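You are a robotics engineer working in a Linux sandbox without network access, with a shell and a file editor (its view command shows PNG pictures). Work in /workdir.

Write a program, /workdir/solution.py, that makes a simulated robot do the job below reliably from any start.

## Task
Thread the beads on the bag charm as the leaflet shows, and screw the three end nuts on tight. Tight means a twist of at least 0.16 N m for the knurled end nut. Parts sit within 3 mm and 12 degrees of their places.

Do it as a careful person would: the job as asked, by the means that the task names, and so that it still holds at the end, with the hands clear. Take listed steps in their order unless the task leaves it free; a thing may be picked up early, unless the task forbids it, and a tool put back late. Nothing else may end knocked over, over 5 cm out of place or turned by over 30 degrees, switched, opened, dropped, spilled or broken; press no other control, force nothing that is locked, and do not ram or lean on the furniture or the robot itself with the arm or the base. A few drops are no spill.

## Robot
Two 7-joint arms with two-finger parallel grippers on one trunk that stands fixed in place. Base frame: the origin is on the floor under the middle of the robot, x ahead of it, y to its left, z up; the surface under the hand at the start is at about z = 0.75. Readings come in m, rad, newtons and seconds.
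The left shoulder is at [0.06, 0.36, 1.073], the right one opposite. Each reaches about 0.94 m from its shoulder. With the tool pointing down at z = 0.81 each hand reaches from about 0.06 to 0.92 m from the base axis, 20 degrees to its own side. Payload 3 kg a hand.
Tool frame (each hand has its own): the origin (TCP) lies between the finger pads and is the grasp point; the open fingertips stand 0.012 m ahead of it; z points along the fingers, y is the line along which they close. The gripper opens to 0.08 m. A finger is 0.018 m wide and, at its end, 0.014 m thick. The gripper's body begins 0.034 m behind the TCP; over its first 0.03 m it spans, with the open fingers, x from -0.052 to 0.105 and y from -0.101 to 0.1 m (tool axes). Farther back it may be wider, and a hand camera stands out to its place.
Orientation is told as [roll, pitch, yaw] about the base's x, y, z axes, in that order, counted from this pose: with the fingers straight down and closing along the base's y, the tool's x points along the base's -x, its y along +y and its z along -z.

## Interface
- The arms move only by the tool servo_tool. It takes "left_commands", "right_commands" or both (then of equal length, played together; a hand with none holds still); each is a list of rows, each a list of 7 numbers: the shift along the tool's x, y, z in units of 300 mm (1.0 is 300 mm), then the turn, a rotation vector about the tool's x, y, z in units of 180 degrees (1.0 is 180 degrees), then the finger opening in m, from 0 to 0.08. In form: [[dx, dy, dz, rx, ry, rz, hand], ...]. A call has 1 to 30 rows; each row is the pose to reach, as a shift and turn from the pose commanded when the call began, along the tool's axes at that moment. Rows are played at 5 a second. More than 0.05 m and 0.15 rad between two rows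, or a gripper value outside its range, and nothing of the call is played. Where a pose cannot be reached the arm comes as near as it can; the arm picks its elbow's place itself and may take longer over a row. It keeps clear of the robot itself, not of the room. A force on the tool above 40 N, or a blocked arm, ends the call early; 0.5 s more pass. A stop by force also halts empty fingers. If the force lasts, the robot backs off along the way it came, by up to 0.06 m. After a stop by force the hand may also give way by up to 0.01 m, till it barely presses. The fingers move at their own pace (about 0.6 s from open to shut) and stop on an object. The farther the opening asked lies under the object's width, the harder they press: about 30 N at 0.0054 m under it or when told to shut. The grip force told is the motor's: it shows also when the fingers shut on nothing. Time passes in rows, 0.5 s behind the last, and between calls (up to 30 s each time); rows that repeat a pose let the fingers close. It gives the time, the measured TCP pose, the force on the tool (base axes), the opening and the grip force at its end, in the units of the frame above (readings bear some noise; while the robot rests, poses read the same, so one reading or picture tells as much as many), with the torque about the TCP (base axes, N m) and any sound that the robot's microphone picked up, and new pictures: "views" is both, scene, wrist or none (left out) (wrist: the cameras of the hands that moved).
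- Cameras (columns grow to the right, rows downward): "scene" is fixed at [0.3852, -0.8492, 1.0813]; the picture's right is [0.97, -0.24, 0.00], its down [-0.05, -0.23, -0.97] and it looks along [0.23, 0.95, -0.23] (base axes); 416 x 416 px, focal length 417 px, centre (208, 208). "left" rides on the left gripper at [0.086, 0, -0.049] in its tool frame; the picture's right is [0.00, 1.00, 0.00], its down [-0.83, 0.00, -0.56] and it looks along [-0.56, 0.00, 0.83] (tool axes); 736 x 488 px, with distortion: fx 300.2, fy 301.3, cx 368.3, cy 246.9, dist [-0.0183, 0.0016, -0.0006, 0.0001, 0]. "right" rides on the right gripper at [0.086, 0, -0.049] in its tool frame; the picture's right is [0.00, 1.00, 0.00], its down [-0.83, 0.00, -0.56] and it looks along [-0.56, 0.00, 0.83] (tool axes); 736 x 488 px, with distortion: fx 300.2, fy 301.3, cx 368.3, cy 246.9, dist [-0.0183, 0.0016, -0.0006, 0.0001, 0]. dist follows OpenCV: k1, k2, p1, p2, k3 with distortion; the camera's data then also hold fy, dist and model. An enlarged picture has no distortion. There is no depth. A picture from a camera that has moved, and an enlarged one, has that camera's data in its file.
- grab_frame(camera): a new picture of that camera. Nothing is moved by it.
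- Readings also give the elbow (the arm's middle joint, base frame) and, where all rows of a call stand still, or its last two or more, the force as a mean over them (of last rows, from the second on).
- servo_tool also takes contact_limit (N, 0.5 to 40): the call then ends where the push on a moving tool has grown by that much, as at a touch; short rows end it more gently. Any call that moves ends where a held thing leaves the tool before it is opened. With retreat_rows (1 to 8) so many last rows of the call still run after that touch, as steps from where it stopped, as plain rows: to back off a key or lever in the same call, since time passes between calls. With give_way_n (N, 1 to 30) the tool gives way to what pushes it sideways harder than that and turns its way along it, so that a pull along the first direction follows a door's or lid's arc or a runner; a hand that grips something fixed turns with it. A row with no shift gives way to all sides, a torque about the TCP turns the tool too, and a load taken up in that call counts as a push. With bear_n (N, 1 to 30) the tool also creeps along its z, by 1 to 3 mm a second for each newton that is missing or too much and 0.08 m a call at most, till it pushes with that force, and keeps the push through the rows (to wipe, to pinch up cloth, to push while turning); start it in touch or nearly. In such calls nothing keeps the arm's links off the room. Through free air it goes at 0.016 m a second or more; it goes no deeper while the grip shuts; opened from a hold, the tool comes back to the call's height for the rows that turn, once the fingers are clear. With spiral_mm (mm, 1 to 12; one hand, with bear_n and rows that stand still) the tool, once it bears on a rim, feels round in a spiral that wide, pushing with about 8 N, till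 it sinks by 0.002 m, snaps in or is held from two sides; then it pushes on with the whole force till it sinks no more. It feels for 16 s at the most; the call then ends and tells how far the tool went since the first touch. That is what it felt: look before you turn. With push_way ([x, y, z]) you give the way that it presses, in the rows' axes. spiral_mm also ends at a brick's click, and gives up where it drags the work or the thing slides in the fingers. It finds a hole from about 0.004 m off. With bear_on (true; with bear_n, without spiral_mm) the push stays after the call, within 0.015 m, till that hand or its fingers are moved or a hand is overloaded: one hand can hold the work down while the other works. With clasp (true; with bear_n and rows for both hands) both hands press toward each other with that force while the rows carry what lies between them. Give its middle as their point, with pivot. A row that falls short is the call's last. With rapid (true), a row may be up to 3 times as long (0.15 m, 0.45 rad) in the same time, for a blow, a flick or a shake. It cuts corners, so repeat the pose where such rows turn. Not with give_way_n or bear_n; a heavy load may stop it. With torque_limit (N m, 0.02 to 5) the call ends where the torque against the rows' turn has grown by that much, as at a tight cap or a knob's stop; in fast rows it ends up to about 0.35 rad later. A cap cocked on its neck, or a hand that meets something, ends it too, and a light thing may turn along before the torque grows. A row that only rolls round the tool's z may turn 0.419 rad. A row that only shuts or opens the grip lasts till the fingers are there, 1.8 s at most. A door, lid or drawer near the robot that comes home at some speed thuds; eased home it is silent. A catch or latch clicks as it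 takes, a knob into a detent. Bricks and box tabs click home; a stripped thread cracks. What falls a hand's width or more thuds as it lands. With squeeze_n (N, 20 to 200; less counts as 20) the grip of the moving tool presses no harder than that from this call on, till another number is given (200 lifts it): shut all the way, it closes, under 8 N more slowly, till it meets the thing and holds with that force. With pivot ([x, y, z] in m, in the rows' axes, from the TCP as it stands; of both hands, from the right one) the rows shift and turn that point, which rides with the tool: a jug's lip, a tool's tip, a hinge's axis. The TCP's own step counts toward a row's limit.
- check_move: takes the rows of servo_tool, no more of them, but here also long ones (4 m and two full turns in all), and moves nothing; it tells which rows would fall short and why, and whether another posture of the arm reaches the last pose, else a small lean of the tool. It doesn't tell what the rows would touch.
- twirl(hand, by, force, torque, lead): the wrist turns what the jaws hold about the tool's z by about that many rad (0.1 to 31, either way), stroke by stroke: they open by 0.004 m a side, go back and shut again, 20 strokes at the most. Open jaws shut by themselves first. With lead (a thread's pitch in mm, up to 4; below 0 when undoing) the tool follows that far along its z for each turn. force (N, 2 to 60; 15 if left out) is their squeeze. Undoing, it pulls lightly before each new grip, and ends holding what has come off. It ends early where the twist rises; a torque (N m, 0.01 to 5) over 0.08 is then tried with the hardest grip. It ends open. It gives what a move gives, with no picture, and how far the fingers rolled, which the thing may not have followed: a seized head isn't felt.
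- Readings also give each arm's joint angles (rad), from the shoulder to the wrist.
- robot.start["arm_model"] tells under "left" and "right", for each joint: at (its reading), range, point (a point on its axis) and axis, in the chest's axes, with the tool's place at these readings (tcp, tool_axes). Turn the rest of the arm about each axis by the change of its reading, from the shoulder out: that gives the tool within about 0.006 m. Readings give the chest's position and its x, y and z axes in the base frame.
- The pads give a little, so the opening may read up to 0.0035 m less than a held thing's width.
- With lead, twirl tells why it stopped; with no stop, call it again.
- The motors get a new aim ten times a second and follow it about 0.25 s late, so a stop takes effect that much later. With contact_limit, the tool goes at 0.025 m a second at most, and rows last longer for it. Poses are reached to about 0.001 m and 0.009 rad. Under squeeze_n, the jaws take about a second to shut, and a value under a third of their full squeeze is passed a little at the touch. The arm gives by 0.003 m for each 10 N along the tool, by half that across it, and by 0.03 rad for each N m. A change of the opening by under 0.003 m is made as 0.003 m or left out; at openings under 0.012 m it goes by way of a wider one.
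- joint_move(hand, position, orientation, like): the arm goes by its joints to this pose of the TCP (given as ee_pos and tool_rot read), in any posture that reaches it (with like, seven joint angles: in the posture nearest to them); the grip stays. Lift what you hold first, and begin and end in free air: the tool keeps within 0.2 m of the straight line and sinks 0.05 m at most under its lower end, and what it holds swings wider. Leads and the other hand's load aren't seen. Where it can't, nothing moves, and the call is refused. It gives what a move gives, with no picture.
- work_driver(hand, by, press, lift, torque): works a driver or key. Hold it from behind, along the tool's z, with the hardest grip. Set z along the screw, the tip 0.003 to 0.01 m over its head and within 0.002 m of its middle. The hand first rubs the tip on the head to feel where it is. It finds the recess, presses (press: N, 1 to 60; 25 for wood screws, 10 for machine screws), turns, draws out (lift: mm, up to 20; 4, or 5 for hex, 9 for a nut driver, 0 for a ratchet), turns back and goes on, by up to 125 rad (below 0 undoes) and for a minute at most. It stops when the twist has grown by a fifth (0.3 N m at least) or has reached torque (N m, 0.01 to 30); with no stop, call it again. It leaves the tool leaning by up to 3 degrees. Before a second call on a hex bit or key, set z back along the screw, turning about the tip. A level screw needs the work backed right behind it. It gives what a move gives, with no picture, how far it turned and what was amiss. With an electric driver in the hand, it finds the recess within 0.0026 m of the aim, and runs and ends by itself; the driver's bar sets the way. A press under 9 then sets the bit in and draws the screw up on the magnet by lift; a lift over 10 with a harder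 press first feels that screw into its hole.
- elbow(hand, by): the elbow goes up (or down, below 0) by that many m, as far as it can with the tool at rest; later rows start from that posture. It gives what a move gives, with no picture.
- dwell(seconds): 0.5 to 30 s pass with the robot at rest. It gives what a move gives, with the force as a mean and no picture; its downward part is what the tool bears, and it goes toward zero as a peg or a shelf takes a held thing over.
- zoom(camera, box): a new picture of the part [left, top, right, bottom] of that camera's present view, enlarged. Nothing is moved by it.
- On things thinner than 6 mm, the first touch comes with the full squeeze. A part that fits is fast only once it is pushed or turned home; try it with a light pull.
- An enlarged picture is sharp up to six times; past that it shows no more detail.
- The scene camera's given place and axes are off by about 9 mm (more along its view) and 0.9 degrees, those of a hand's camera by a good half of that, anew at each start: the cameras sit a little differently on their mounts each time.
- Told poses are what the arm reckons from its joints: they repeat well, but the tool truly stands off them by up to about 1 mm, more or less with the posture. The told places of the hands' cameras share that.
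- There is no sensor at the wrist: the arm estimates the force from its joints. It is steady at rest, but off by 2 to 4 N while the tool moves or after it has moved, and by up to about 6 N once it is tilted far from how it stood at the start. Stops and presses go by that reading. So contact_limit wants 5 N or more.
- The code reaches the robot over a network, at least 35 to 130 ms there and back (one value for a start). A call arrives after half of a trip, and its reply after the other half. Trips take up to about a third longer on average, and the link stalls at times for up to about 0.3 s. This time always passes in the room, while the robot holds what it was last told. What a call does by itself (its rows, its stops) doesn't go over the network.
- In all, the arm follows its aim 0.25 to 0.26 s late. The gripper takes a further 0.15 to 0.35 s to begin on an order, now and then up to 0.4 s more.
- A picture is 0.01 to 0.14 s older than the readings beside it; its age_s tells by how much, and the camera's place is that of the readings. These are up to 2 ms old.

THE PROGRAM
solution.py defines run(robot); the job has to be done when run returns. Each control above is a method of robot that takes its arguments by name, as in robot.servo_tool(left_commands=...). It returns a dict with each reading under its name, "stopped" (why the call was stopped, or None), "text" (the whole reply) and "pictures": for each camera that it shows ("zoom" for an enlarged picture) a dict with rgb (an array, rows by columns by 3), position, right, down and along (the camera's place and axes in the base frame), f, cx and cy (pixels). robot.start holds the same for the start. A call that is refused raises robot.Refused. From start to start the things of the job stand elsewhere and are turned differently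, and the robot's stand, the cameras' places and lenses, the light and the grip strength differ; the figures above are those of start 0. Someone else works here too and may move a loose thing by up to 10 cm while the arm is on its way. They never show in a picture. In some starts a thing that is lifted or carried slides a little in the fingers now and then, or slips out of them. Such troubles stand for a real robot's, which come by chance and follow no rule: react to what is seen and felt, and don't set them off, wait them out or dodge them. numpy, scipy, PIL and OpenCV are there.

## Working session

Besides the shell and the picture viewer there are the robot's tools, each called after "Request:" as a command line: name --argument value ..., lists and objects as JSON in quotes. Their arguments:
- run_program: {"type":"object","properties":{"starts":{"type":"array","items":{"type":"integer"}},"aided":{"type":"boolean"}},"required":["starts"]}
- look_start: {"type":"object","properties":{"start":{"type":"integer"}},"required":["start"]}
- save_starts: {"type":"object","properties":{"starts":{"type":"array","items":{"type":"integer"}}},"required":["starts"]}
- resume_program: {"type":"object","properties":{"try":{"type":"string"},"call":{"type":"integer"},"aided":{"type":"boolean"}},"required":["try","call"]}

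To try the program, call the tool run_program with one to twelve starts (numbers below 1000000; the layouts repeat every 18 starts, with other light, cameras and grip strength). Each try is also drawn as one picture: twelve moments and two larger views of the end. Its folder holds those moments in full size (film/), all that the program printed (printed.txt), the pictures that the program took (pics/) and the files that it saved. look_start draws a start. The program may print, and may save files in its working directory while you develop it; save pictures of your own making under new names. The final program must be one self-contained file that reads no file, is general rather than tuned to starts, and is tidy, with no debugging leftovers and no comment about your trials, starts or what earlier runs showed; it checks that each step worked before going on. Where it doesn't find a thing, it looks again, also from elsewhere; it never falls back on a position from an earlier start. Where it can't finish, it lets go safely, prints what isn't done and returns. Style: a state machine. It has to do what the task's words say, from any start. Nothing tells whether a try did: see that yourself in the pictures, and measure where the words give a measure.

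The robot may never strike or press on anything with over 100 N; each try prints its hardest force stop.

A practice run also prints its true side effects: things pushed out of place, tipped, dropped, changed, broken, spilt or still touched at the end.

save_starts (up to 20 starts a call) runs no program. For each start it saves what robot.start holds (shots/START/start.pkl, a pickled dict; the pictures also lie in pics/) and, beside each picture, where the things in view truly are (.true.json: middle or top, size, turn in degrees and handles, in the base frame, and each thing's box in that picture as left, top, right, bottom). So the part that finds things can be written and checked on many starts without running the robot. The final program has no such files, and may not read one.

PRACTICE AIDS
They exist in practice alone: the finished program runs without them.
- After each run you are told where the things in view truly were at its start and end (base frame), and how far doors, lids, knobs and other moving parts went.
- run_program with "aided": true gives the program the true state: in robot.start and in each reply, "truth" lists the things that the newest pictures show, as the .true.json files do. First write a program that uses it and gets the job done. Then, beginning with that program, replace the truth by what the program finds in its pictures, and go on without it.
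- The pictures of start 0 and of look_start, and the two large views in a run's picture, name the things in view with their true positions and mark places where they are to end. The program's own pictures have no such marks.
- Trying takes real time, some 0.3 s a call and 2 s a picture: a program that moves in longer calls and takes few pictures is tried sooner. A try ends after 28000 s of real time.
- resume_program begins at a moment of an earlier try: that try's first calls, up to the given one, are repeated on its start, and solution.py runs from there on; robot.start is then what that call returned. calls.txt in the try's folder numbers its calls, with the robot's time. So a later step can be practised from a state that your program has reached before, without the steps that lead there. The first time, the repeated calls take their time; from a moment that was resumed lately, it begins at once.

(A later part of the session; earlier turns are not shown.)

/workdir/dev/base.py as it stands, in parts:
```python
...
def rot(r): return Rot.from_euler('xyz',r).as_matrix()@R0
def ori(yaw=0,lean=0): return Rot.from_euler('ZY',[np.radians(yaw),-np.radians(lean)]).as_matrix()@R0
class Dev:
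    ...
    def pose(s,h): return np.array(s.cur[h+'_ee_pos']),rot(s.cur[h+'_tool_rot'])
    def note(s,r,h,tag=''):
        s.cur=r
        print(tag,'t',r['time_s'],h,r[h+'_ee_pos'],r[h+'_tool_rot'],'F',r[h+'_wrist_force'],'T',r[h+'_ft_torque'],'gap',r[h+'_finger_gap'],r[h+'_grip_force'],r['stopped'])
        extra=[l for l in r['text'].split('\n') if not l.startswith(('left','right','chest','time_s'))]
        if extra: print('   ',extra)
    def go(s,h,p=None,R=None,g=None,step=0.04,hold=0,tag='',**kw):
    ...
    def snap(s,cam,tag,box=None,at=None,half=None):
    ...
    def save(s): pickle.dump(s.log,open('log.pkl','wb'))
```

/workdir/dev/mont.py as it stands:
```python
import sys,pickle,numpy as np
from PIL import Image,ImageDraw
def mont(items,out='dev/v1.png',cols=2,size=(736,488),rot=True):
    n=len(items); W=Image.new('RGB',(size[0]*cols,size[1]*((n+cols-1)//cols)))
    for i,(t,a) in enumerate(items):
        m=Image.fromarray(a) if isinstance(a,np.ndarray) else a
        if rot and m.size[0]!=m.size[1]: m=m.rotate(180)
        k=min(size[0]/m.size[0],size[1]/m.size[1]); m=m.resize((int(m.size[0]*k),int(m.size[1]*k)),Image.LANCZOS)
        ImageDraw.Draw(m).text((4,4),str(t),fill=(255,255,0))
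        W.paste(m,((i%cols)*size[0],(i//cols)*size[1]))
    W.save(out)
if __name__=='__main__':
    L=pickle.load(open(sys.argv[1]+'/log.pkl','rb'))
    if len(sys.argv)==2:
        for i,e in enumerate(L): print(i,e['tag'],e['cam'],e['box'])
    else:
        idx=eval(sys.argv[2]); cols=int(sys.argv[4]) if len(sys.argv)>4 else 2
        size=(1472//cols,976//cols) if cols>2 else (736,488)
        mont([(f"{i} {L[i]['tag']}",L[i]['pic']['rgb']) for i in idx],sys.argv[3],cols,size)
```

View /workdir/dev/v1.png

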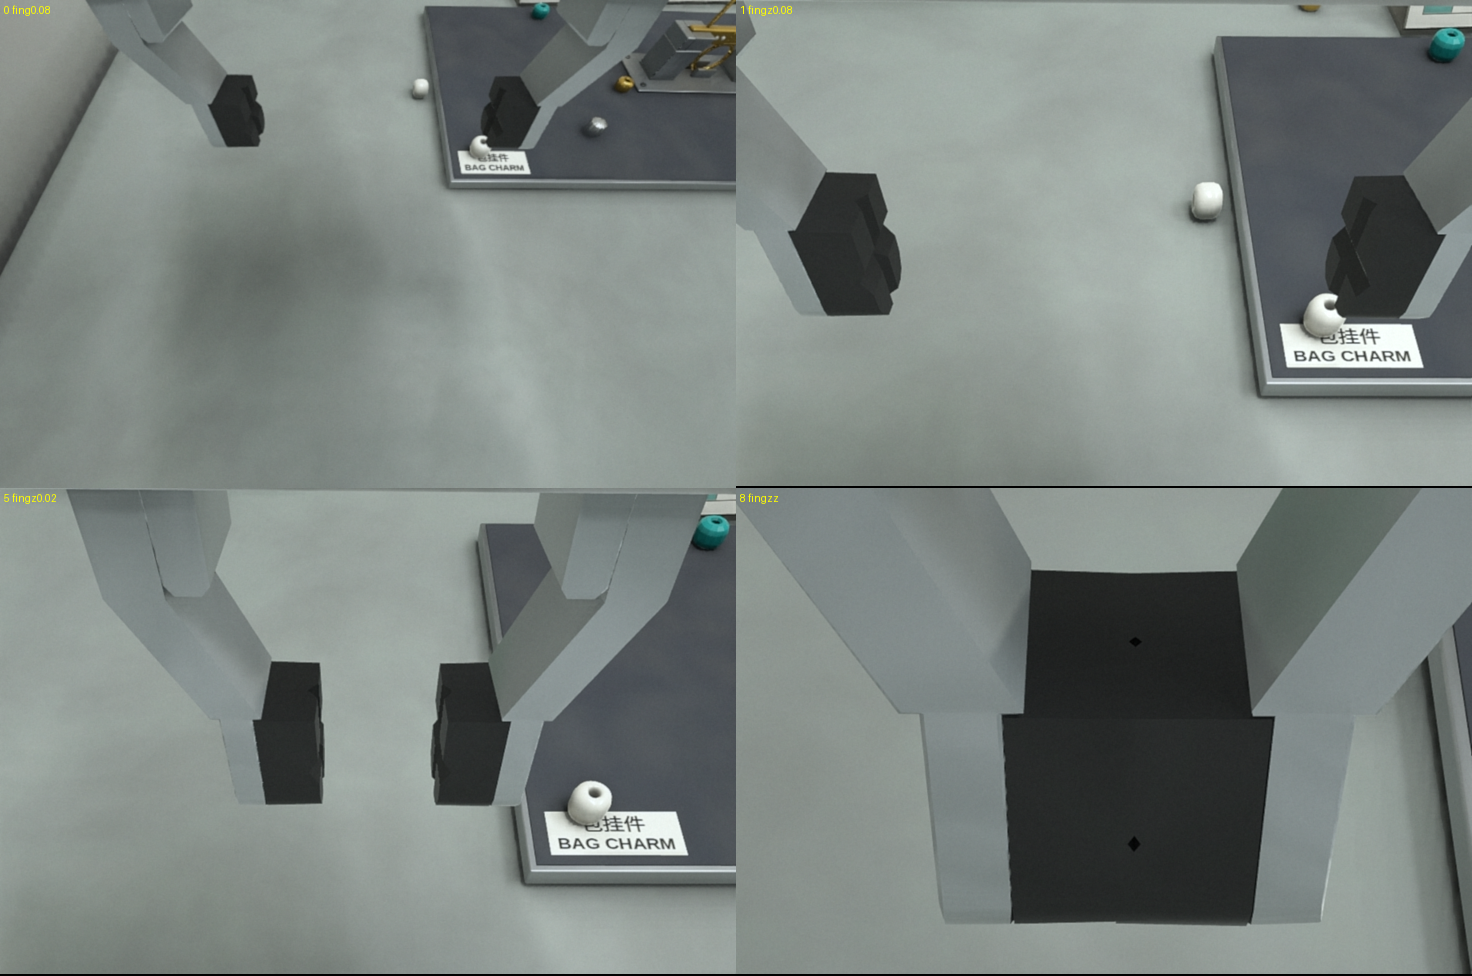

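View /workdir/dev/v2.png

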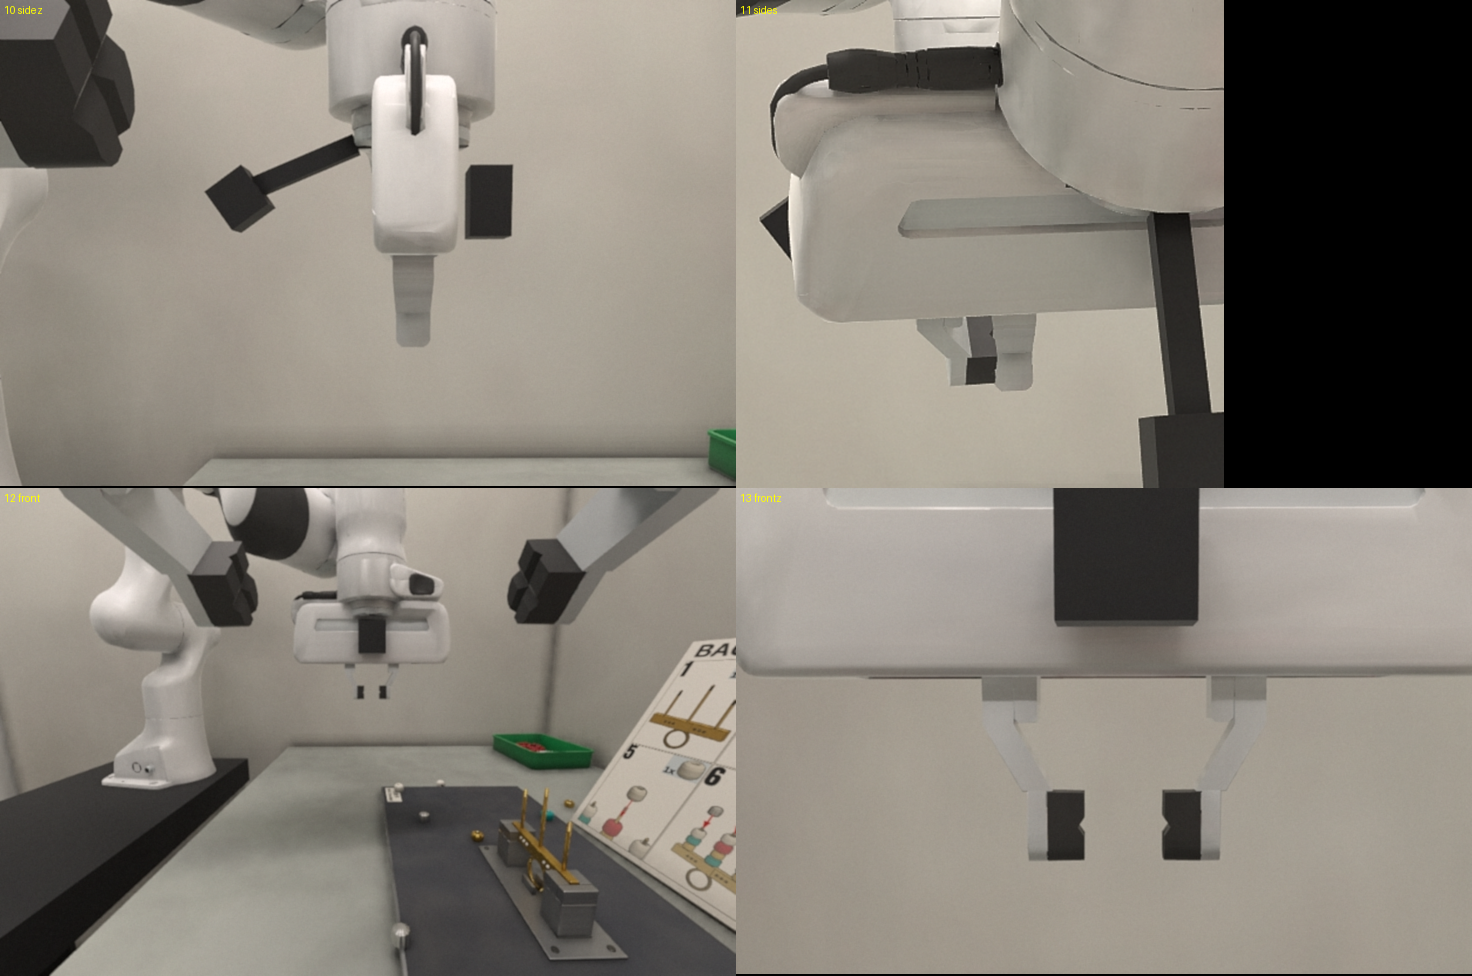

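```bash
cd /workdir; python3 dev/mont.py runs/004_start0 "[15,16,18,19,21,22,24,25,26]" dev/v1.png 3;  python3 dev/mont.py runs/004_start0 "[27,28,29,30,31,32,33,34,35]" dev/v2.png 3
```

```text
(no output)
```

View /workdir/dev/v1.png

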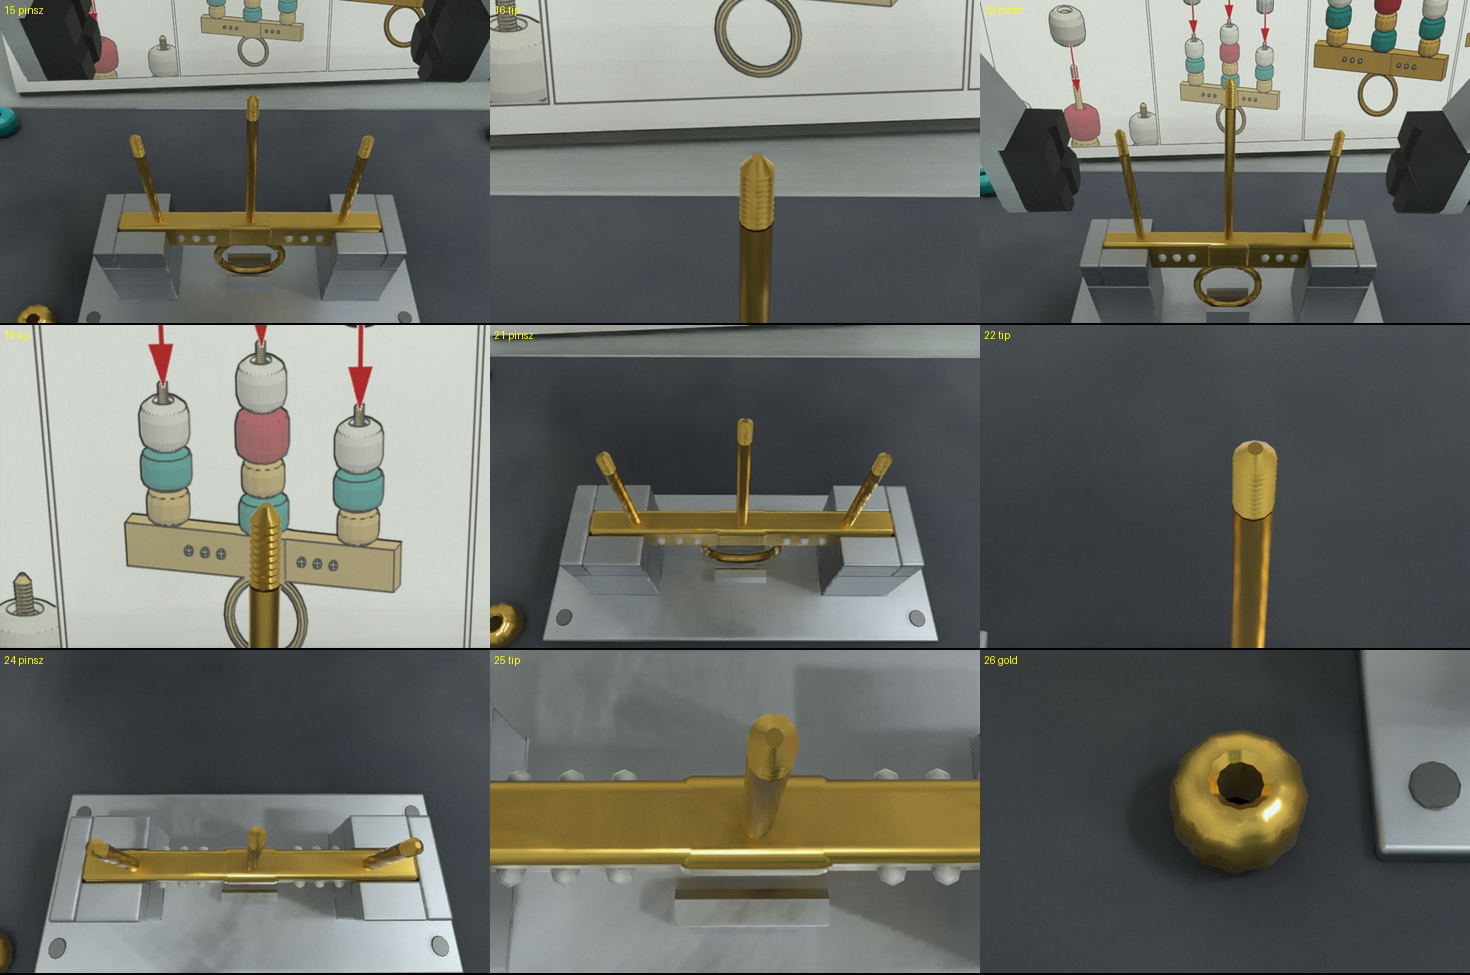

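View /workdir/dev/v2.png

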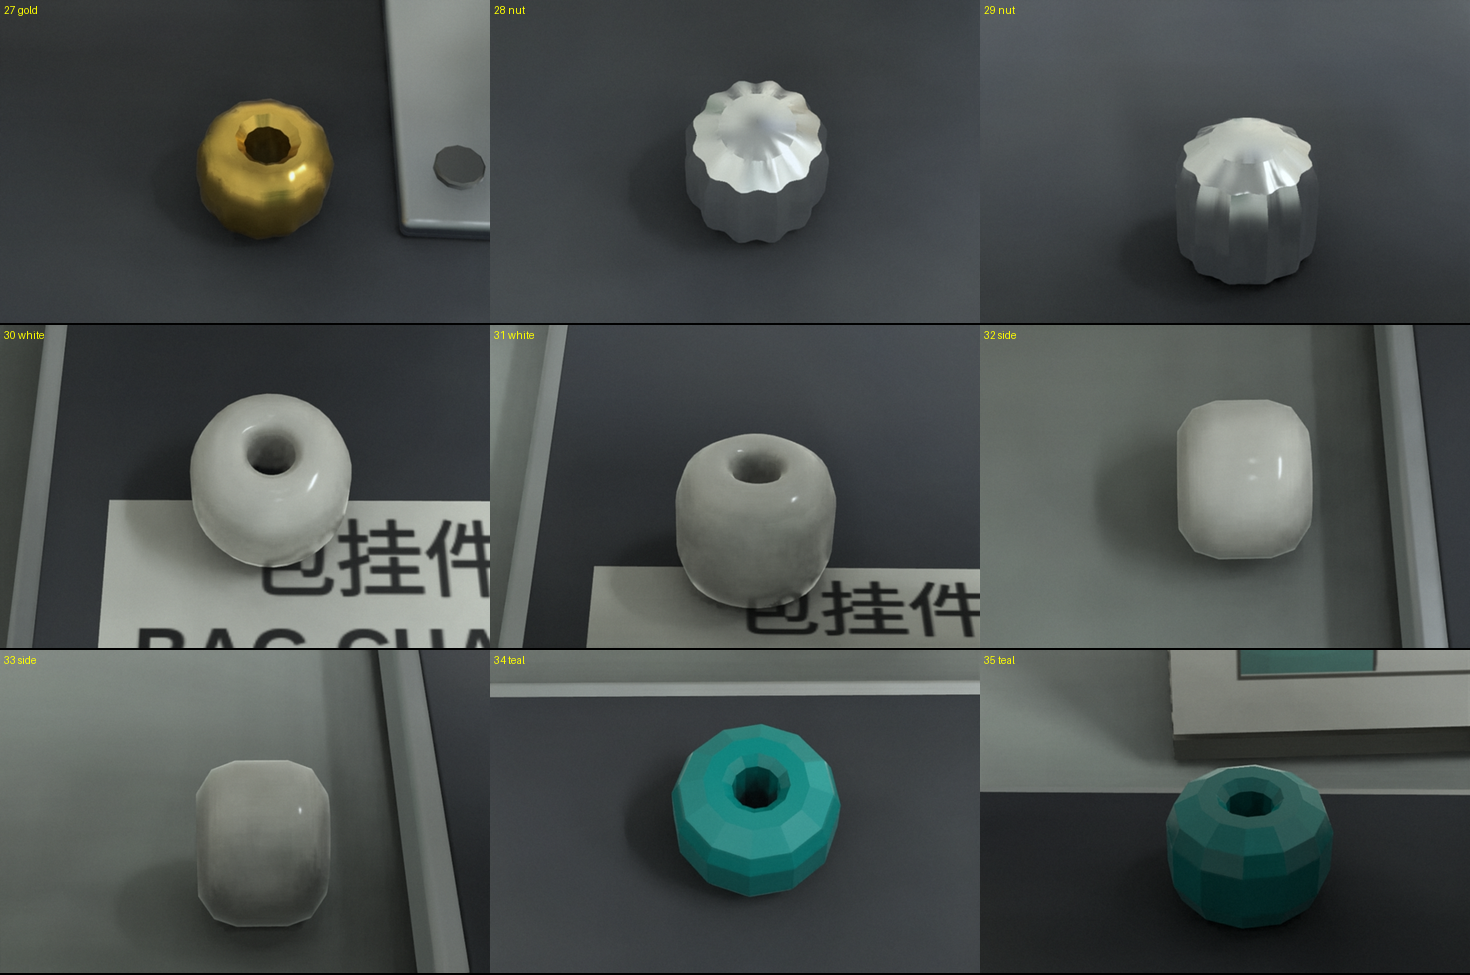

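```bash
cd /workdir; cat > dev/m1.py <<'E'
import pickle,numpy as np,cv2,sys
sys.path.insert(0,'dev')
from base import *
from scipy.optimize import least_squares
from scipy.ndimage import map_coordinates,gaussian_filter
L=pickle.load(open('runs/004_start0/log.pkl','rb'))
def cam(e):
    p=e['pic']; return np.array(p['position']),np.array([p['right'],p['down'],p['along']]).T
# told mount
for i in (0,3,14,17,9):
    e=L[i]; h=e['cam']; Rt=rot(e['state'][h+'_tool_rot']); c,Rc=cam(e)
    print(i,np.round(Rt.T@(c-e['state'][h+'_ee_pos']),4),np.round(Rt.T@Rc,4).T.tolist())
def back(e,uv,axis,val,e2=None):
    c,Rc=cam(e); p=e['pic']; H,W=p['rgb'].shape[:2]
    u,v=W-uv[0],H-uv[1]
    d=Rc@np.array([(u-p['cx'])/p['f'],(v-p['cy'])/p['f'],1]); t=(val-c[axis])/d[axis]; return c+t*d
e=L[10]; tcp=np.array(e['state']['left_ee_pos'])
for n,uv,y in [('tipL',(396,347),-0.024),('tipR',(431,347),-0.024),('palmL',(373,252),-0.1),('palmR',(457,252),-0.1),('boxbl',(466,238),-0.015),('boxbr',(512,238),-0.015),('boxtr',(513,165),-0.015),('cam1',(239,231),-0.013),('cam2',(205,190),-0.013),('cam3',(240,165),-0.013),('cam4',(272,208),0.013),('flangeL',(328,100),0),('flangeR',(496,100),0)]:
    print(n,np.round(back(e,uv,1,tcp[1]+y)-tcp,4))
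e=L[13]; tcp=np.array(e['state']['left_ee_pos'])
for n,uv,y in [('padin',(1084,860),-.009),('padin',(1163,860),-.009),('padout',(1047,860),-.009),('fout',(1029,860),-.009),('padtop',(1047,790),-.009),('knee',(983,720),-.0105),('kneein',(1015,720),-.0105),('basein',(1039,720),-.005),('palm',(983,677),-.0105),('box',(1055,620),-.052),('box',(1198,620),-.052)]:
    print(n,np.round(back(e,(uv[0]-736,uv[1]-488),1,tcp[1]+y)-tcp,4))
E
python3 dev/m1.py
```

```text
0 [ 0.0865 -0.0007 -0.049 ] [[0.0013, 1.0, 0.0016], [-0.8275, 0.0019, -0.5615], [-0.5615, -0.0006, 0.8275]]
3 [ 0.0864 -0.0007 -0.049 ] [[0.0013, 1.0, 0.0016], [-0.8275, 0.002, -0.5615], [-0.5615, -0.0006, 0.8275]]
14 [ 0.0864 -0.0005 -0.049 ] [[0.0008, 1.0, -0.0007], [-0.8278, 0.0003, -0.561], [-0.561, 0.0011, 0.8278]]
17 [ 0.0864 -0.0006 -0.0487] [[0.0011, 1.0, 0.0015], [-0.8275, 0.0017, -0.5615], [-0.5615, -0.0007, 0.8275]]
9 [ 0.0861  0.0002 -0.0484] [[0.0003, 1.0, -0.0009], [-0.8275, -0.0003, -0.5616], [-0.5616, 0.0009, 0.8274]]
tipL [-0.004  -0.024  -0.0144]
tipR [ 0.0148 -0.024  -0.0143]
palmL [-0.013  -0.1     0.0329]
palmR [ 0.0224 -0.1     0.033 ]
boxbl [ 0.0332 -0.015   0.043 ]
boxbr [ 0.0578 -0.015   0.0431]
boxtr [ 0.0571 -0.015   0.0803]
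cam1 [-0.0883 -0.013   0.0465]
cam2 [-0.1055 -0.013   0.0676]
cam3 [-0.0864 -0.013   0.0803]
cam4 [-0.0747  0.013   0.0607]
flangeL [-0.0408  0.      0.1155]
flangeR [0.0492 0.     0.1157]
padin [-0.0052 -0.009  -0.0136]
padin [ 0.0152 -0.009  -0.0136]
padout [-0.0148 -0.009  -0.0137]
fout [-0.0195 -0.009  -0.0137]
padtop [-0.0147 -0.009   0.0043]
knee [-0.0308 -0.0105  0.0219]
kneein [-0.0227 -0.0105  0.0219]
basein [-0.0168 -0.005   0.0219]
palm [-0.0306 -0.0105  0.0326]
box [-0.0112 -0.052   0.0442]
box [ 0.021  -0.052   0.0442]
```

```bash
cd /workdir; cat >> dev/m1.py <<'E'
print()
k=736/490
def ray(e,uv):
    c,Rc=cam(e); p=e['pic']; H,W=p['rgb'].shape[:2]
    u,v=W-uv[0],H-uv[1]
    d=Rc@np.array([(u-p['cx'])/p['f'],(v-p['cy'])/p['f'],1]); return c,d/np.linalg.norm(d)
def tri(obs):
    A=0;b=0
    for i,uv in obs:
        c,d=ray(L[i],np.array(uv)*k); P=np.eye(3)-np.outer(d,d); A=A+P; b=b+P@c
    return np.linalg.solve(A,b)
print(tri([(15,(252,96)),(18,(250,80)),(21,(255,95+1)),(24,(258,181))]))
print(tri([(15,(135,135)),(18,(140,130)),(21,(112,130)),(24,(92,195))]))
print(tri([(15,(368,136)),(18,(358,131)),(21,(393,131)),(24,(416,194))]))
print('base',tri([(15,(251,221)),(18,(249,238)),(21,(252,198)),(24,(254,215))]))
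E
python3 dev/m1.py | tail -4
```

```text
[ 0.6649676  -0.05225475  0.86074092]
[ 0.66418491 -0.0173968   0.84660878]
[ 0.66447706 -0.08663009  0.84616488]
base [ 0.66342833 -0.05226369  0.80260818]
```

```bash
cd /workdir; cat dev/base.py > solution.py; cat >> solution.py <<'E'
def run(robot):
    d=Dev(robot); h='right'
    def fine(p,R,n=2,**kw):
        for i in range(n): d.go(h,p,R,hold=1,tag='fine',**kw)
    d.go('left',[0.45,0.40,1.05],ori(0,0))
    d.go(h,[0.45,-0.30,0.90],ori(0,-10),hold=2); d.snap(h,'fing',box=[183,242,553,488])
    # touch the board
    R=ori(0,0)
    d.go(h,[0.56,-0.17,0.80],R,g=0.03); fine([0.56,-0.17,0.78],R,1)
    d.go(h,[0.56,-0.17,0.765],R,step=0.001,contact_limit=6,tag='touch')
    d.go(h,[0.56,-0.17,0.81],R)
    q=np.array([0.608,-0.221,0.768])
    d.go(h,q+[0,0,0.04],R); d.snap(h,'teal',at=q,half=61)
    fine([q[0],q[1],0.776],R); d.snap(h,'teal_pre',at=q,half=61)
    d.go(h,g=0.0,squeeze_n=25,tag='shut'); d.snap(h,'teal_shut',at=q,half=61)
    d.go(h,[q[0],q[1],0.90],R,tag='lift'); d.snap(h,'teal_held',at=[q[0],q[1],0.892],half=61)
    pin=np.array([0.66,0,0.869])
    d.go(h,[0.66,0,0.90],R)
    for off in ([0.004,0],[0.003,0],[0.002,0],[0.001,0],[0,0.003],[0,0.002],[0,-0.002],[-0.002,0],[0,0]):
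        p=pin+[off[0],off[1],0.014+0.003]
        fine(p,R,2); 
        d.go(h,p-[0,0,0.012],R,step=0.001,contact_limit=6,tag=f'probe {off}')
        d.snap(h,f'probe{off}',at=d.pose(h)[0]-[0,0,0.012],half=75)
        d.go(h,d.pose(h)[0]*[1,1,0]+[0,0,0.888],R,step=0.005,tag='up')
    fine(pin+[0,0,0.017],R,1)
    d.go(h,pin-[0,0,0.008],R,step=0.003,contact_limit=8,tag='thread')
    d.go(h,g=0.026,hold=2,tag='open'); d.go(h,[0.66,0,0.90],R); d.snap(h,'after',at=[0.66,0,0.83],half=150)
    # nut
    q=np.array([0.579,-0.083,0.769])
    d.go(h,[q[0],q[1],0.90],R); d.go(h,q+[0,0,0.04],R); d.snap(h,'nut',at=q,half=61)
    fine([q[0],q[1],0.776],R); d.snap(h,'nut_pre',at=q,half=61)
    d.go(h,g=0.0,squeeze_n=25,tag='shut'); d.snap(h,'nut_shut',at=q,half=61)
    d.go(h,[q[0],q[1],0.90],R,tag='lift'); d.snap(h,'nut_held',at=[q[0],q[1],0.893],half=61)
    d.go(h,[0.66,0,0.90],R)
    fine(pin+[0,0,0.017],R,2); d.snap(h,'nut_above',at=d.pose(h)[0]-[0,0,0.012],half=75)
    d.go(h,pin+[0,0,0.003],R,step=0.001,contact_limit=6,tag='seat'); d.snap(h,'nut_seat',at=d.pose(h)[0]-[0,0,0.012],half=75)
    for i in range(4):
        r=robot.twirl(hand=h,by=20,force=15,torque=0.2,lead=0.7); d.note(r,h,'twirl'); print(r['text'])
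        d.snap(h,'twirled',at=d.pose(h)[0]-[0,0,0.012],half=75)
        if r['stopped']: break
    d.go(h,d.pose(h)[0]+[0,0,0.04],None,g=0.024)
    d.snap(h,'end',at=[0.66,0,0.85],half=100)
    d.save()
E
```

```text
(no output)
```

Request:
run_program --starts '[12]' --aided true

```text
start 12: the program ran to its end; ended at 96 s after 87 calls; force stops 1, the hardest at 40 N; side effects: none; picture: runs/005_start12/film.png
truly, at the start (base frame, m): barrel bead middle [0.686, 0.104, 0.767], turned -47.0 degrees; barrel bead middle [0.654, -0.205, 0.768], turned 29.0 degrees; barrel bead middle [0.541, 0.086, 0.769], turned -98.0 degrees; barrel bead middle [0.608, -0.221, 0.768], turned 18.0 degrees; barrel bead middle [0.676, 0.151, 0.767], turned 66.0 degrees; barrel bead middle [0.757, -0.134, 0.769], turned 151.0 degrees; barrel bead middle [0.739, 0.264, 0.769], turned -27.0 degrees; barrel bead middle [0.733, -0.246, 0.767], turned 88.0 degrees; barrel bead middle [0.773, 0.216, 0.768], turned -36.0 degrees; barrel bead middle [0.537, -0.062, 0.769], turned -93.0 degrees; knurled end nut middle [0.583, 0.047, 0.769], turned 77.0 degrees; knurled end nut middle [0.58, 0.0, 0.769], turned -90.0 degrees; knurled end nut middle [0.579, -0.083, 0.769], turned 26.0 degrees; charm bar middle [0.66, 0.0, 0.817], turned -90.0 degrees; charm work board middle [0.65, 0.0, 0.779], turned -90.0 degrees; pink t-shirt middle [0.625, -0.538, 0.776], its own corners (two of the hem, then the upper outer ends) [[0.57, -0.561, 0.756], [0.596, -0.514, 0.752], [0.634, -0.571, 0.751], [0.624, -0.392, 0.757]], the middle of its top edge [0.665, -0.5, 0.752], 20% lying open
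truly, at the end (base frame, m): barrel bead middle [0.686, 0.104, 0.767], turned -47.0 degrees; barrel bead middle [0.654, -0.205, 0.768], turned 29.0 degrees; barrel bead middle [0.541, 0.086, 0.769], turned -98.0 degrees; barrel bead middle [0.661, -0.001, 0.816], turned 13.0 degrees; barrel bead middle [0.676, 0.151, 0.767], turned 66.0 degrees; barrel bead middle [0.757, -0.134, 0.769], turned 151.0 degrees; barrel bead middle [0.739, 0.264, 0.769], turned -27.0 degrees; barrel bead middle [0.733, -0.246, 0.767], turned 88.0 degrees; barrel bead middle [0.773, 0.216, 0.768], turned -36.0 degrees; barrel bead middle [0.537, -0.062, 0.769], turned -93.0 degrees; knurled end nut middle [0.583, 0.047, 0.769], turned 77.0 degrees; knurled end nut middle [0.58, 0.0, 0.769], turned -90.0 degrees; knurled end nut middle [0.558, -0.173, 0.769], turned 24.0 degrees; charm bar middle [0.66, 0.0, 0.817], turned -90.0 degrees; charm work board middle [0.65, 0.0, 0.779], turned -90.0 degrees; bag charm leaflet middle [0.931, -0.022, 0.883], turned -89.0 degrees
 right [0.5789, -0.0831, 0.8999] [-0.003, 0.002, 0.0] F [1.7, -1.0, 0.2] T [0.08, 0.26, -0.03] gap 0.0 24.7 None
    ['stops so far: 1, the hardest at 40 N']
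 t 87.7 right [0.66, 0.0, 0.9006] [0.0, 0.0, 0.002] F [-0.4, -1.2, 1.1] T [0.05, 0.04, 0.13] gap 0.0 24.4 None
    ['stops so far: 1, the hardest at 40 N']
fine t 88.7 right [0.6603, 0.0007, 0.8865] [0.004, -0.004, 0.0] F [-0.1, -1.0, 2.1] T [0.02, 0.09, 0.01] gap 0.0 24.2 None
    ['stops so far: 1, the hardest at 40 N']
fine t 89.8 right [0.6595, -0.0003, 0.8855] [0.004, -0.004, 0.0] F [0.4, -0.9, 2.4] T [-0.06, 0.15, -0.05] gap 0.0 24.0 None
    ['stops so far: 1, the hardest at 40 N']
seat t 92.2 right [0.6608, -0.0002, 0.8822] [-0.004, 0.001, 0.0] F [-0.6, -1.1, 2.8] T [0.09, 0.0, 0.02] gap 0.0 24.6 stopped in row 8 (right hand): the force on the tool changed by as much as was asked; the commanded pose now lies on the row's line, as far along as the tool got
    ['stops so far: 1, the hardest at 40 N', "stopped in row 8 (right hand): the force on the tool changed by as much as was asked; the commanded pose now lies on the row's line, as far along as the tool got"]
twirl t 94.3 right [0.659, -0.0004, 0.8821] [-0.004, 0.001, 0.0] F [-0.3, -1.1, 2.4] T [0.0, 0.06, 0.03] gap 0.0 24.4 the jaws are shut, and hold nothing
    ['stops so far: 1, the hardest at 40 N', 'fingers rolled: 0.0', 'strokes: 0', 'stopped: the jaws are shut, and hold nothing']
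time_s: 94.3
left_ee_pos: [0.4499, 0.3993, 1.0496]
left_tool_rot: [0.002, 0.002, -0.002]
left_wrist_force: [0.2, 1.2, -1.0]
left_mean force: [0.07, 1.17, -0.92]
left_ft_torque: [-0.24, 0.11, -0.07]
left_finger_gap: 0.08
left_grip_force: 0.1
left_joint angles: [-0.009, -0.454, -0.087, 2.59, -0.047, 1.007, -0.065]
left_elbow: [-0.005, 0.3671, 1.3929]
right_ee_pos: [0.659, -0.0004, 0.8821]
right_tool_rot: [-0.004, 0.001, 0.0]
right_wrist_force: [-0.3, -1.1, 2.4]
right_mean force: [-0.29, -1.07, 2.41]
right_ft_torque: [0.0, 0.06, 0.03]
right_finger_gap: 0.0
right_grip_force: 24.4
right_joint angles: [0.445, 0.679, 0.115, 1.58, -0.096, 0.894, 0.595]
right_elbow: [0.292, -0.238, 1.2672]
chest position: [0.0001, -0.0, 1.0731]
chest axes: [[1.0, 0.0, 0.0], [0.0, 1.0, 0.0], [0.0, 0.0, 1.0]]
stops so far: 1, the hardest at 40 N
fingers rolled: 0.0
strokes: 0
stopped: the jaws are shut, and hold nothing
 t 95.9 right [0.6601, -0.0004, 0.9219] [-0.004, 0.001, 0.0] F [0.6, -0.4, -0.3] T [-0.18, 0.22, -0.04] gap 0.024 0.0 None
    ['stops so far: 1, the hardest at 40 N']
```

```bash
cd /workdir; grep -v "^    \['stops so far: 1, the hardest at 40 N'\]" runs/005_start12/printed.txt | cut -c1-200 | head -72; python3 dev/mont.py runs/005_start12 "range(1,19)" dev/v1.png 4
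```

```text
 t 1.6 left [0.4495, 0.3997, 1.0498] [-0.002, 0.002, -0.002] F [-1.2, -1.5, -0.4] T [0.02, -0.2, 0.0] gap 0.08 0.1 None
 t 4.0 right [0.45, -0.3003, 0.9003] [0.004, 0.173, 0.002] F [0.9, 0.3, 0.1] T [-0.12, 0.17, -0.01] gap 0.08 0.1 None
 t 5.6 right [0.5598, -0.1696, 0.7993] [-0.005, 0.003, -0.005] F [0.1, -0.9, 0.8] T [-0.06, 0.08, 0.02] gap 0.0298 0.2 None
fine t 6.6 right [0.5598, -0.1704, 0.7793] [-0.003, 0.0, 0.005] F [-0.2, -0.2, 1.2] T [-0.06, 0.08, -0.1] gap 0.0298 0.2 None
touch t 9.1 right [0.5603, -0.1703, 0.7749] [0.0, -0.001, 0.006] F [-0.8, -0.2, 1.0] T [0.04, 0.04, -0.01] gap 0.0298 0.1 stopped in row 9 (right hand): the force on the tool changed by as much as was
    ["stopped in row 9 (right hand): the force on the tool changed by as much as was asked; the commanded pose now lies on the row's line, as far along as the tool got"]
 t 9.9 right [0.56, -0.1707, 0.8093] [0.0, -0.002, -0.003] F [-1.2, -0.9, 1.0] T [0.11, 0.0, -0.02] gap 0.0298 0.1 None
 t 10.8 right [0.6084, -0.2207, 0.8086] [0.002, 0.002, -0.002] F [-1.6, -0.7, 0.2] T [-0.04, 0.05, 0.0] gap 0.0298 0.0 None
fine t 12.0 right [0.6077, -0.2211, 0.7755] [0.0, 0.006, -0.004] F [0.3, -0.7, 0.9] T [0.05, 0.08, -0.01] gap 0.0298 0.0 stopped in row 2 (right hand): the force on the tool passed its limit at 40 N (
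    ['stops so far: 1, the hardest at 40 N', 'stopped in row 2 (right hand): the force on the tool passed its limit at 40 N (the readings are from after the stop); the commanded pose is now the measur
fine t 13.0 right [0.6076, -0.2212, 0.7754] [0.0, 0.006, -0.004] F [-0.1, -0.9, 1.1] T [0.05, 0.1, -0.04] gap 0.0298 0.1 None
shut t 14.7 right [0.6076, -0.2212, 0.7754] [0.0, 0.006, -0.002] F [0.0, -0.7, 1.1] T [0.02, 0.05, -0.04] gap 0.0162 24.0 None
lift t 16.2 right [0.6077, -0.2217, 0.9] [0.002, -0.002, 0.003] F [0.9, -2.3, 0.1] T [0.17, 0.24, -0.02] gap 0.0162 23.5 None
 t 18.0 right [0.6602, 0.0005, 0.9005] [0.0, -0.004, 0.003] F [-0.2, -0.8, -0.6] T [-0.01, 0.13, 0.07] gap 0.0162 23.7 None
fine t 19.0 right [0.6639, -0.0005, 0.8851] [-0.003, 0.004, -0.005] F [-0.1, 0.0, 1.4] T [-0.03, 0.15, 0.07] gap 0.0162 23.5 None
fine t 20.0 right [0.6639, 0.0002, 0.8868] [0.003, -0.003, 0.003] F [0.2, -0.3, 1.0] T [0.02, 0.17, -0.03] gap 0.0162 24.1 None
probe [0.004, 0] t 22.4 right [0.6646, 0.0006, 0.8829] [0.002, -0.001, 0.003] F [-0.1, 0.2, 1.8] T [-0.13, 0.07, 0.12] gap 0.0162 23.8 stopped in row 9 (right hand): the force on the tool changed by a
    ['stops so far: 1, the hardest at 40 N', "stopped in row 9 (right hand): the force on the tool changed by as much as was asked; the commanded pose now lies on the row's line, as far along as the t
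up t 23.5 right [0.664, 0.0007, 0.8872] [-0.004, 0.004, -0.005] F [0.4, 0.9, 0.5] T [-0.13, 0.11, 0.1] gap 0.0162 24.2 None
fine t 24.5 right [0.6632, 0.0002, 0.8863] [0.002, -0.002, 0.003] F [0.3, 0.6, 0.6] T [-0.16, 0.16, 0.02] gap 0.0162 24.1 None
fine t 25.5 right [0.6632, 0.0002, 0.8863] [0.002, -0.002, 0.003] F [0.2, 0.5, 0.7] T [-0.15, 0.16, 0.02] gap 0.0162 23.4 None
probe [0.003, 0] t 27.9 right [0.6631, -0.0002, 0.8826] [0.002, -0.002, -0.005] F [-0.1, 0.7, 0.9] T [-0.2, 0.0, -0.01] gap 0.0162 24.3 stopped in row 9 (right hand): the force on the tool changed by 
    ['stops so far: 1, the hardest at 40 N', "stopped in row 9 (right hand): the force on the tool changed by as much as was asked; the commanded pose now lies on the row's line, as far along as the t
up t 29.0 right [0.6632, -0.0002, 0.8877] [-0.005, 0.004, 0.005] F [0.0, 0.4, -0.6] T [-0.17, 0.09, 0.01] gap 0.0162 24.1 None
fine t 30.0 right [0.6619, 0.0004, 0.8864] [0.002, -0.002, -0.005] F [0.1, -0.5, -0.8] T [-0.05, 0.08, 0.06] gap 0.0162 24.0 None
fine t 31.0 right [0.6619, 0.0003, 0.8863] [0.002, -0.002, 0.004] F [0.1, -0.6, -1.0] T [-0.07, 0.11, 0.11] gap 0.0162 23.5 None
probe [0.002, 0] t 34.1 right [0.6619, 0.0002, 0.8738] [-0.002, 0.002, -0.004] F [0.4, -0.5, -0.4] T [-0.11, 0.18, 0.01] gap 0.0162 23.4 None
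up t 35.4 right [0.662, -0.0004, 0.8878] [-0.002, 0.002, -0.004] F [1.1, -2.3, -0.6] T [0.09, 0.13, 0.12] gap 0.0162 23.5 None
fine t 36.4 right [0.6613, 0.0005, 0.8861] [0.005, -0.003, 0.007] F [0.6, -1.6, -0.2] T [0.16, 0.25, 0.09] gap 0.0162 24.0 None
fine t 37.4 right [0.6608, -0.0004, 0.8864] [-0.002, 0.002, -0.004] F [0.6, -1.4, 0.0] T [0.17, 0.2, 0.08] gap 0.0162 24.0 None
probe [0.001, 0] t 40.6 right [0.6609, 0.0007, 0.8734] [-0.002, 0.002, 0.007] F [0.6, -0.3, 1.2] T [-0.2, 0.11, 0.01] gap 0.0162 23.7 None
up t 41.8 right [0.6612, 0.0003, 0.8883] [-0.001, 0.002, -0.004] F [0.0, -1.7, 0.5] T [0.0, 0.18, -0.05] gap 0.0162 23.8 None
fine t 42.8 right [0.6598, 0.0026, 0.886] [0.005, -0.005, -0.001] F [-0.4, -1.3, 0.3] T [0.12, 0.07, 0.1] gap 0.0162 24.1 None
fine t 43.8 right [0.6599, 0.0029, 0.8859] [-0.002, 0.002, -0.002] F [-0.7, -1.3, 0.1] T [0.04, 0.11, 0.14] gap 0.0162 23.7 None
probe [0, 0.003] t 46.4 right [0.6608, 0.0018, 0.8804] [-0.005, -0.002, 0.0] F [0.3, -2.8, 1.8] T [-0.21, 0.13, 0.13] gap 0.0162 23.6 stopped in row 10 (right hand): the force on the tool changed by a
    ['stops so far: 1, the hardest at 40 N', "stopped in row 10 (right hand): the force on the tool changed by as much as was asked; the commanded pose now lies on the row's line, as far along as the 
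up t 47.4 right [0.6598, 0.003, 0.8882] [0.005, 0.0, 0.003] F [-0.8, -1.3, -0.6] T [-0.04, 0.06, 0.0] gap 0.0162 24.0 None
fine t 48.4 right [0.6601, 0.0017, 0.8854] [0.003, -0.002, 0.003] F [-0.4, -0.4, 0.5] T [0.03, 0.14, -0.04] gap 0.0162 24.1 None
fine t 49.4 right [0.6602, 0.0023, 0.8862] [-0.003, 0.003, -0.005] F [-0.3, 0.3, -0.3] T [-0.02, 0.02, -0.07] gap 0.0162 24.6 None
probe [0, 0.002] t 52.6 right [0.6602, 0.0018, 0.8742] [-0.003, 0.004, 0.003] F [0.9, -1.7, -0.1] T [-0.04, 0.17, -0.01] gap 0.0162 24.0 None
up t 53.8 right [0.6597, 0.0024, 0.8881] [0.004, -0.002, 0.004] F [-1.0, 0.6, -1.4] T [-0.13, -0.06, 0.08] gap 0.0162 23.8 None
fine t 54.8 right [0.66, -0.0021, 0.8852] [-0.002, -0.005, -0.005] F [-0.5, -0.1, 0.8] T [0.02, 0.02, 0.07] gap 0.0162 24.3 None
fine t 55.8 right [0.6603, -0.0025, 0.8865] [-0.002, 0.003, 0.004] F [-0.4, -0.7, -0.2] T [-0.04, 0.12, 0.09] gap 0.0162 23.7 None
probe [0, -0.002] t 59.0 right [0.6601, -0.0009, 0.8742] [-0.002, 0.002, -0.005] F [0.3, 0.3, 0.5] T [-0.09, 0.24, 0.03] gap 0.0162 23.7 None
up t 60.2 right [0.6596, -0.0018, 0.8875] [0.004, -0.003, 0.002] F [0.4, -0.1, -0.2] T [-0.11, 0.11, 0.01] gap 0.0162 24.0 None
fine t 61.2 right [0.6579, -0.0002, 0.8868] [0.004, -0.003, 0.002] F [1.3, 0.0, 0.3] T [-0.05, 0.28, 0.0] gap 0.0162 24.8 None
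fine t 62.2 right [0.6589, 0.0006, 0.8853] [-0.003, 0.002, 0.002] F [0.7, -0.7, 0.1] T [0.05, 0.19, 0.12] gap 0.0162 24.1 None
probe [-0.002, 0] t 65.2 right [0.6575, -0.0004, 0.8742] [-0.004, 0.002, -0.007] F [0.5, -1.3, 0.9] T [0.17, 0.08, 0.1] gap 0.0162 23.9 None
up t 66.7 right [0.657, -0.0004, 0.8874] [0.002, -0.003, 0.002] F [0.1, -2.0, -1.3] T [0.08, 0.13, 0.06] gap 0.0162 24.0 None
fine t 67.6 right [0.6601, -0.0001, 0.8868] [-0.003, 0.002, 0.002] F [0.6, -2.0, -0.8] T [0.09, 0.19, 0.05] gap 0.0162 23.9 None
fine t 68.6 right [0.6598, -0.0, 0.8855] [0.004, -0.003, 0.002] F [0.4, -1.5, 0.0] T [0.0, 0.15, 0.02] gap 0.0162 24.6 None
probe [0, 0] t 71.6 right [0.6602, 0.0002, 0.8746] [-0.003, 0.002, -0.007] F [0.0, -1.4, 0.5] T [0.04, 0.11, 0.08] gap 0.0162 24.4 None
up t 72.9 right [0.6604, -0.0, 0.8882] [-0.004, 0.002, 0.002] F [0.5, -1.5, -0.2] T [0.14, 0.18, -0.11] gap 0.0162 23.9 None
fine t 73.8 right [0.6605, 0.0002, 0.8853] [0.003, -0.004, 0.002] F [0.3, -1.3, 0.2] T [0.07, 0.19, -0.01] gap 0.0162 23.8 None
thread t 76.2 right [0.6597, 0.0005, 0.8608] [0.003, -0.004, 0.002] F [0.3, -0.9, 0.9] T [0.03, 0.16, -0.04] gap 0.0162 23.8 None
open t 77.8 right [0.6598, 0.0005, 0.861] [0.009, 0.003, 0.002] F [0.3, -0.7, 0.5] T [0.02, 0.08, -0.03] gap 0.0262 0.0 None
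 t 78.6 right [0.6595, -0.0, 0.8993] [-0.003, 0.002, 0.002] F [0.2, -1.0, 0.1] T [0.05, 0.12, -0.1] gap 0.0262 0.0 None
 t 80.0 right [0.5787, -0.0827, 0.9013] [-0.002, -0.002, -0.009] F [0.8, -0.7, 1.4] T [0.05, 0.22, 0.02] gap 0.0262 0.1 None
 t 81.2 right [0.5792, -0.0828, 0.8094] [-0.004, 0.0, 0.002] F [-0.7, -1.2, -0.1] T [0.05, 0.06, 0.01] gap 0.0262 0.1 None
fine t 82.3 right [0.5784, -0.0833, 0.7753] [0.004, -0.002, 0.0] F [-0.8, 0.0, 1.1] T [-0.12, 0.04, 0.01] gap 0.0262 0.0 None
fine t 83.2 right [0.5794, -0.0833, 0.7757] [-0.003, 0.003, 0.0] F [-0.6, -0.6, 0.9] T [-0.1, 0.06, -0.05] gap 0.0262 0.1 None
shut t 84.9 right [0.5795, -0.0833, 0.7758] [-0.003, 0.002, 0.0] F [-0.7, -0.5, 0.8] T [-0.1, 0.05, -0.06] gap 0.0 24.2 None
lift t 86.4 right [0.5789, -0.0831, 0.8999] [-0.003, 0.002, 0.0] F [1.7, -1.0, 0.2] T [0.08, 0.26, -0.03] gap 0.0 24.7 None
 t 87.7 right [0.66, 0.0, 0.9006] [0.0, 0.0, 0.002] F [-0.4, -1.2, 1.1] T [0.05, 0.04, 0.13] gap 0.0 24.4 None
fine t 88.7 right [0.6603, 0.0007, 0.8865] [0.004, -0.004, 0.0] F [-0.1, -1.0, 2.1] T [0.02, 0.09, 0.01] gap 0.0 24.2 None
fine t 89.8 right [0.6595, -0.0003, 0.8855] [0.004, -0.004, 0.0] F [0.4, -0.9, 2.4] T [-0.06, 0.15, -0.05] gap 0.0 24.0 None
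seat t 92.2 right [0.6608, -0.0002, 0.8822] [-0.004, 0.001, 0.0] F [-0.6, -1.1, 2.8] T [0.09, 0.0, 0.02] gap 0.0 24.6 stopped in row 8 (right hand): the force on the tool changed by as much as was ask
    ['stops so far: 1, the hardest at 40 N', "stopped in row 8 (right hand): the force on the tool changed by as much as was asked; the commanded pose now lies on the row's line, as far along as the t
twirl t 94.3 right [0.659, -0.0004, 0.8821] [-0.004, 0.001, 0.0] F [-0.3, -1.1, 2.4] T [0.0, 0.06, 0.03] gap 0.0 24.4 the jaws are shut, and hold nothing
    ['stops so far: 1, the hardest at 40 N', 'fingers rolled: 0.0', 'strokes: 0', 'stopped: the jaws are shut, and hold nothing']
time_s: 94.3
left_ee_pos: [0.4499, 0.3993, 1.0496]
```

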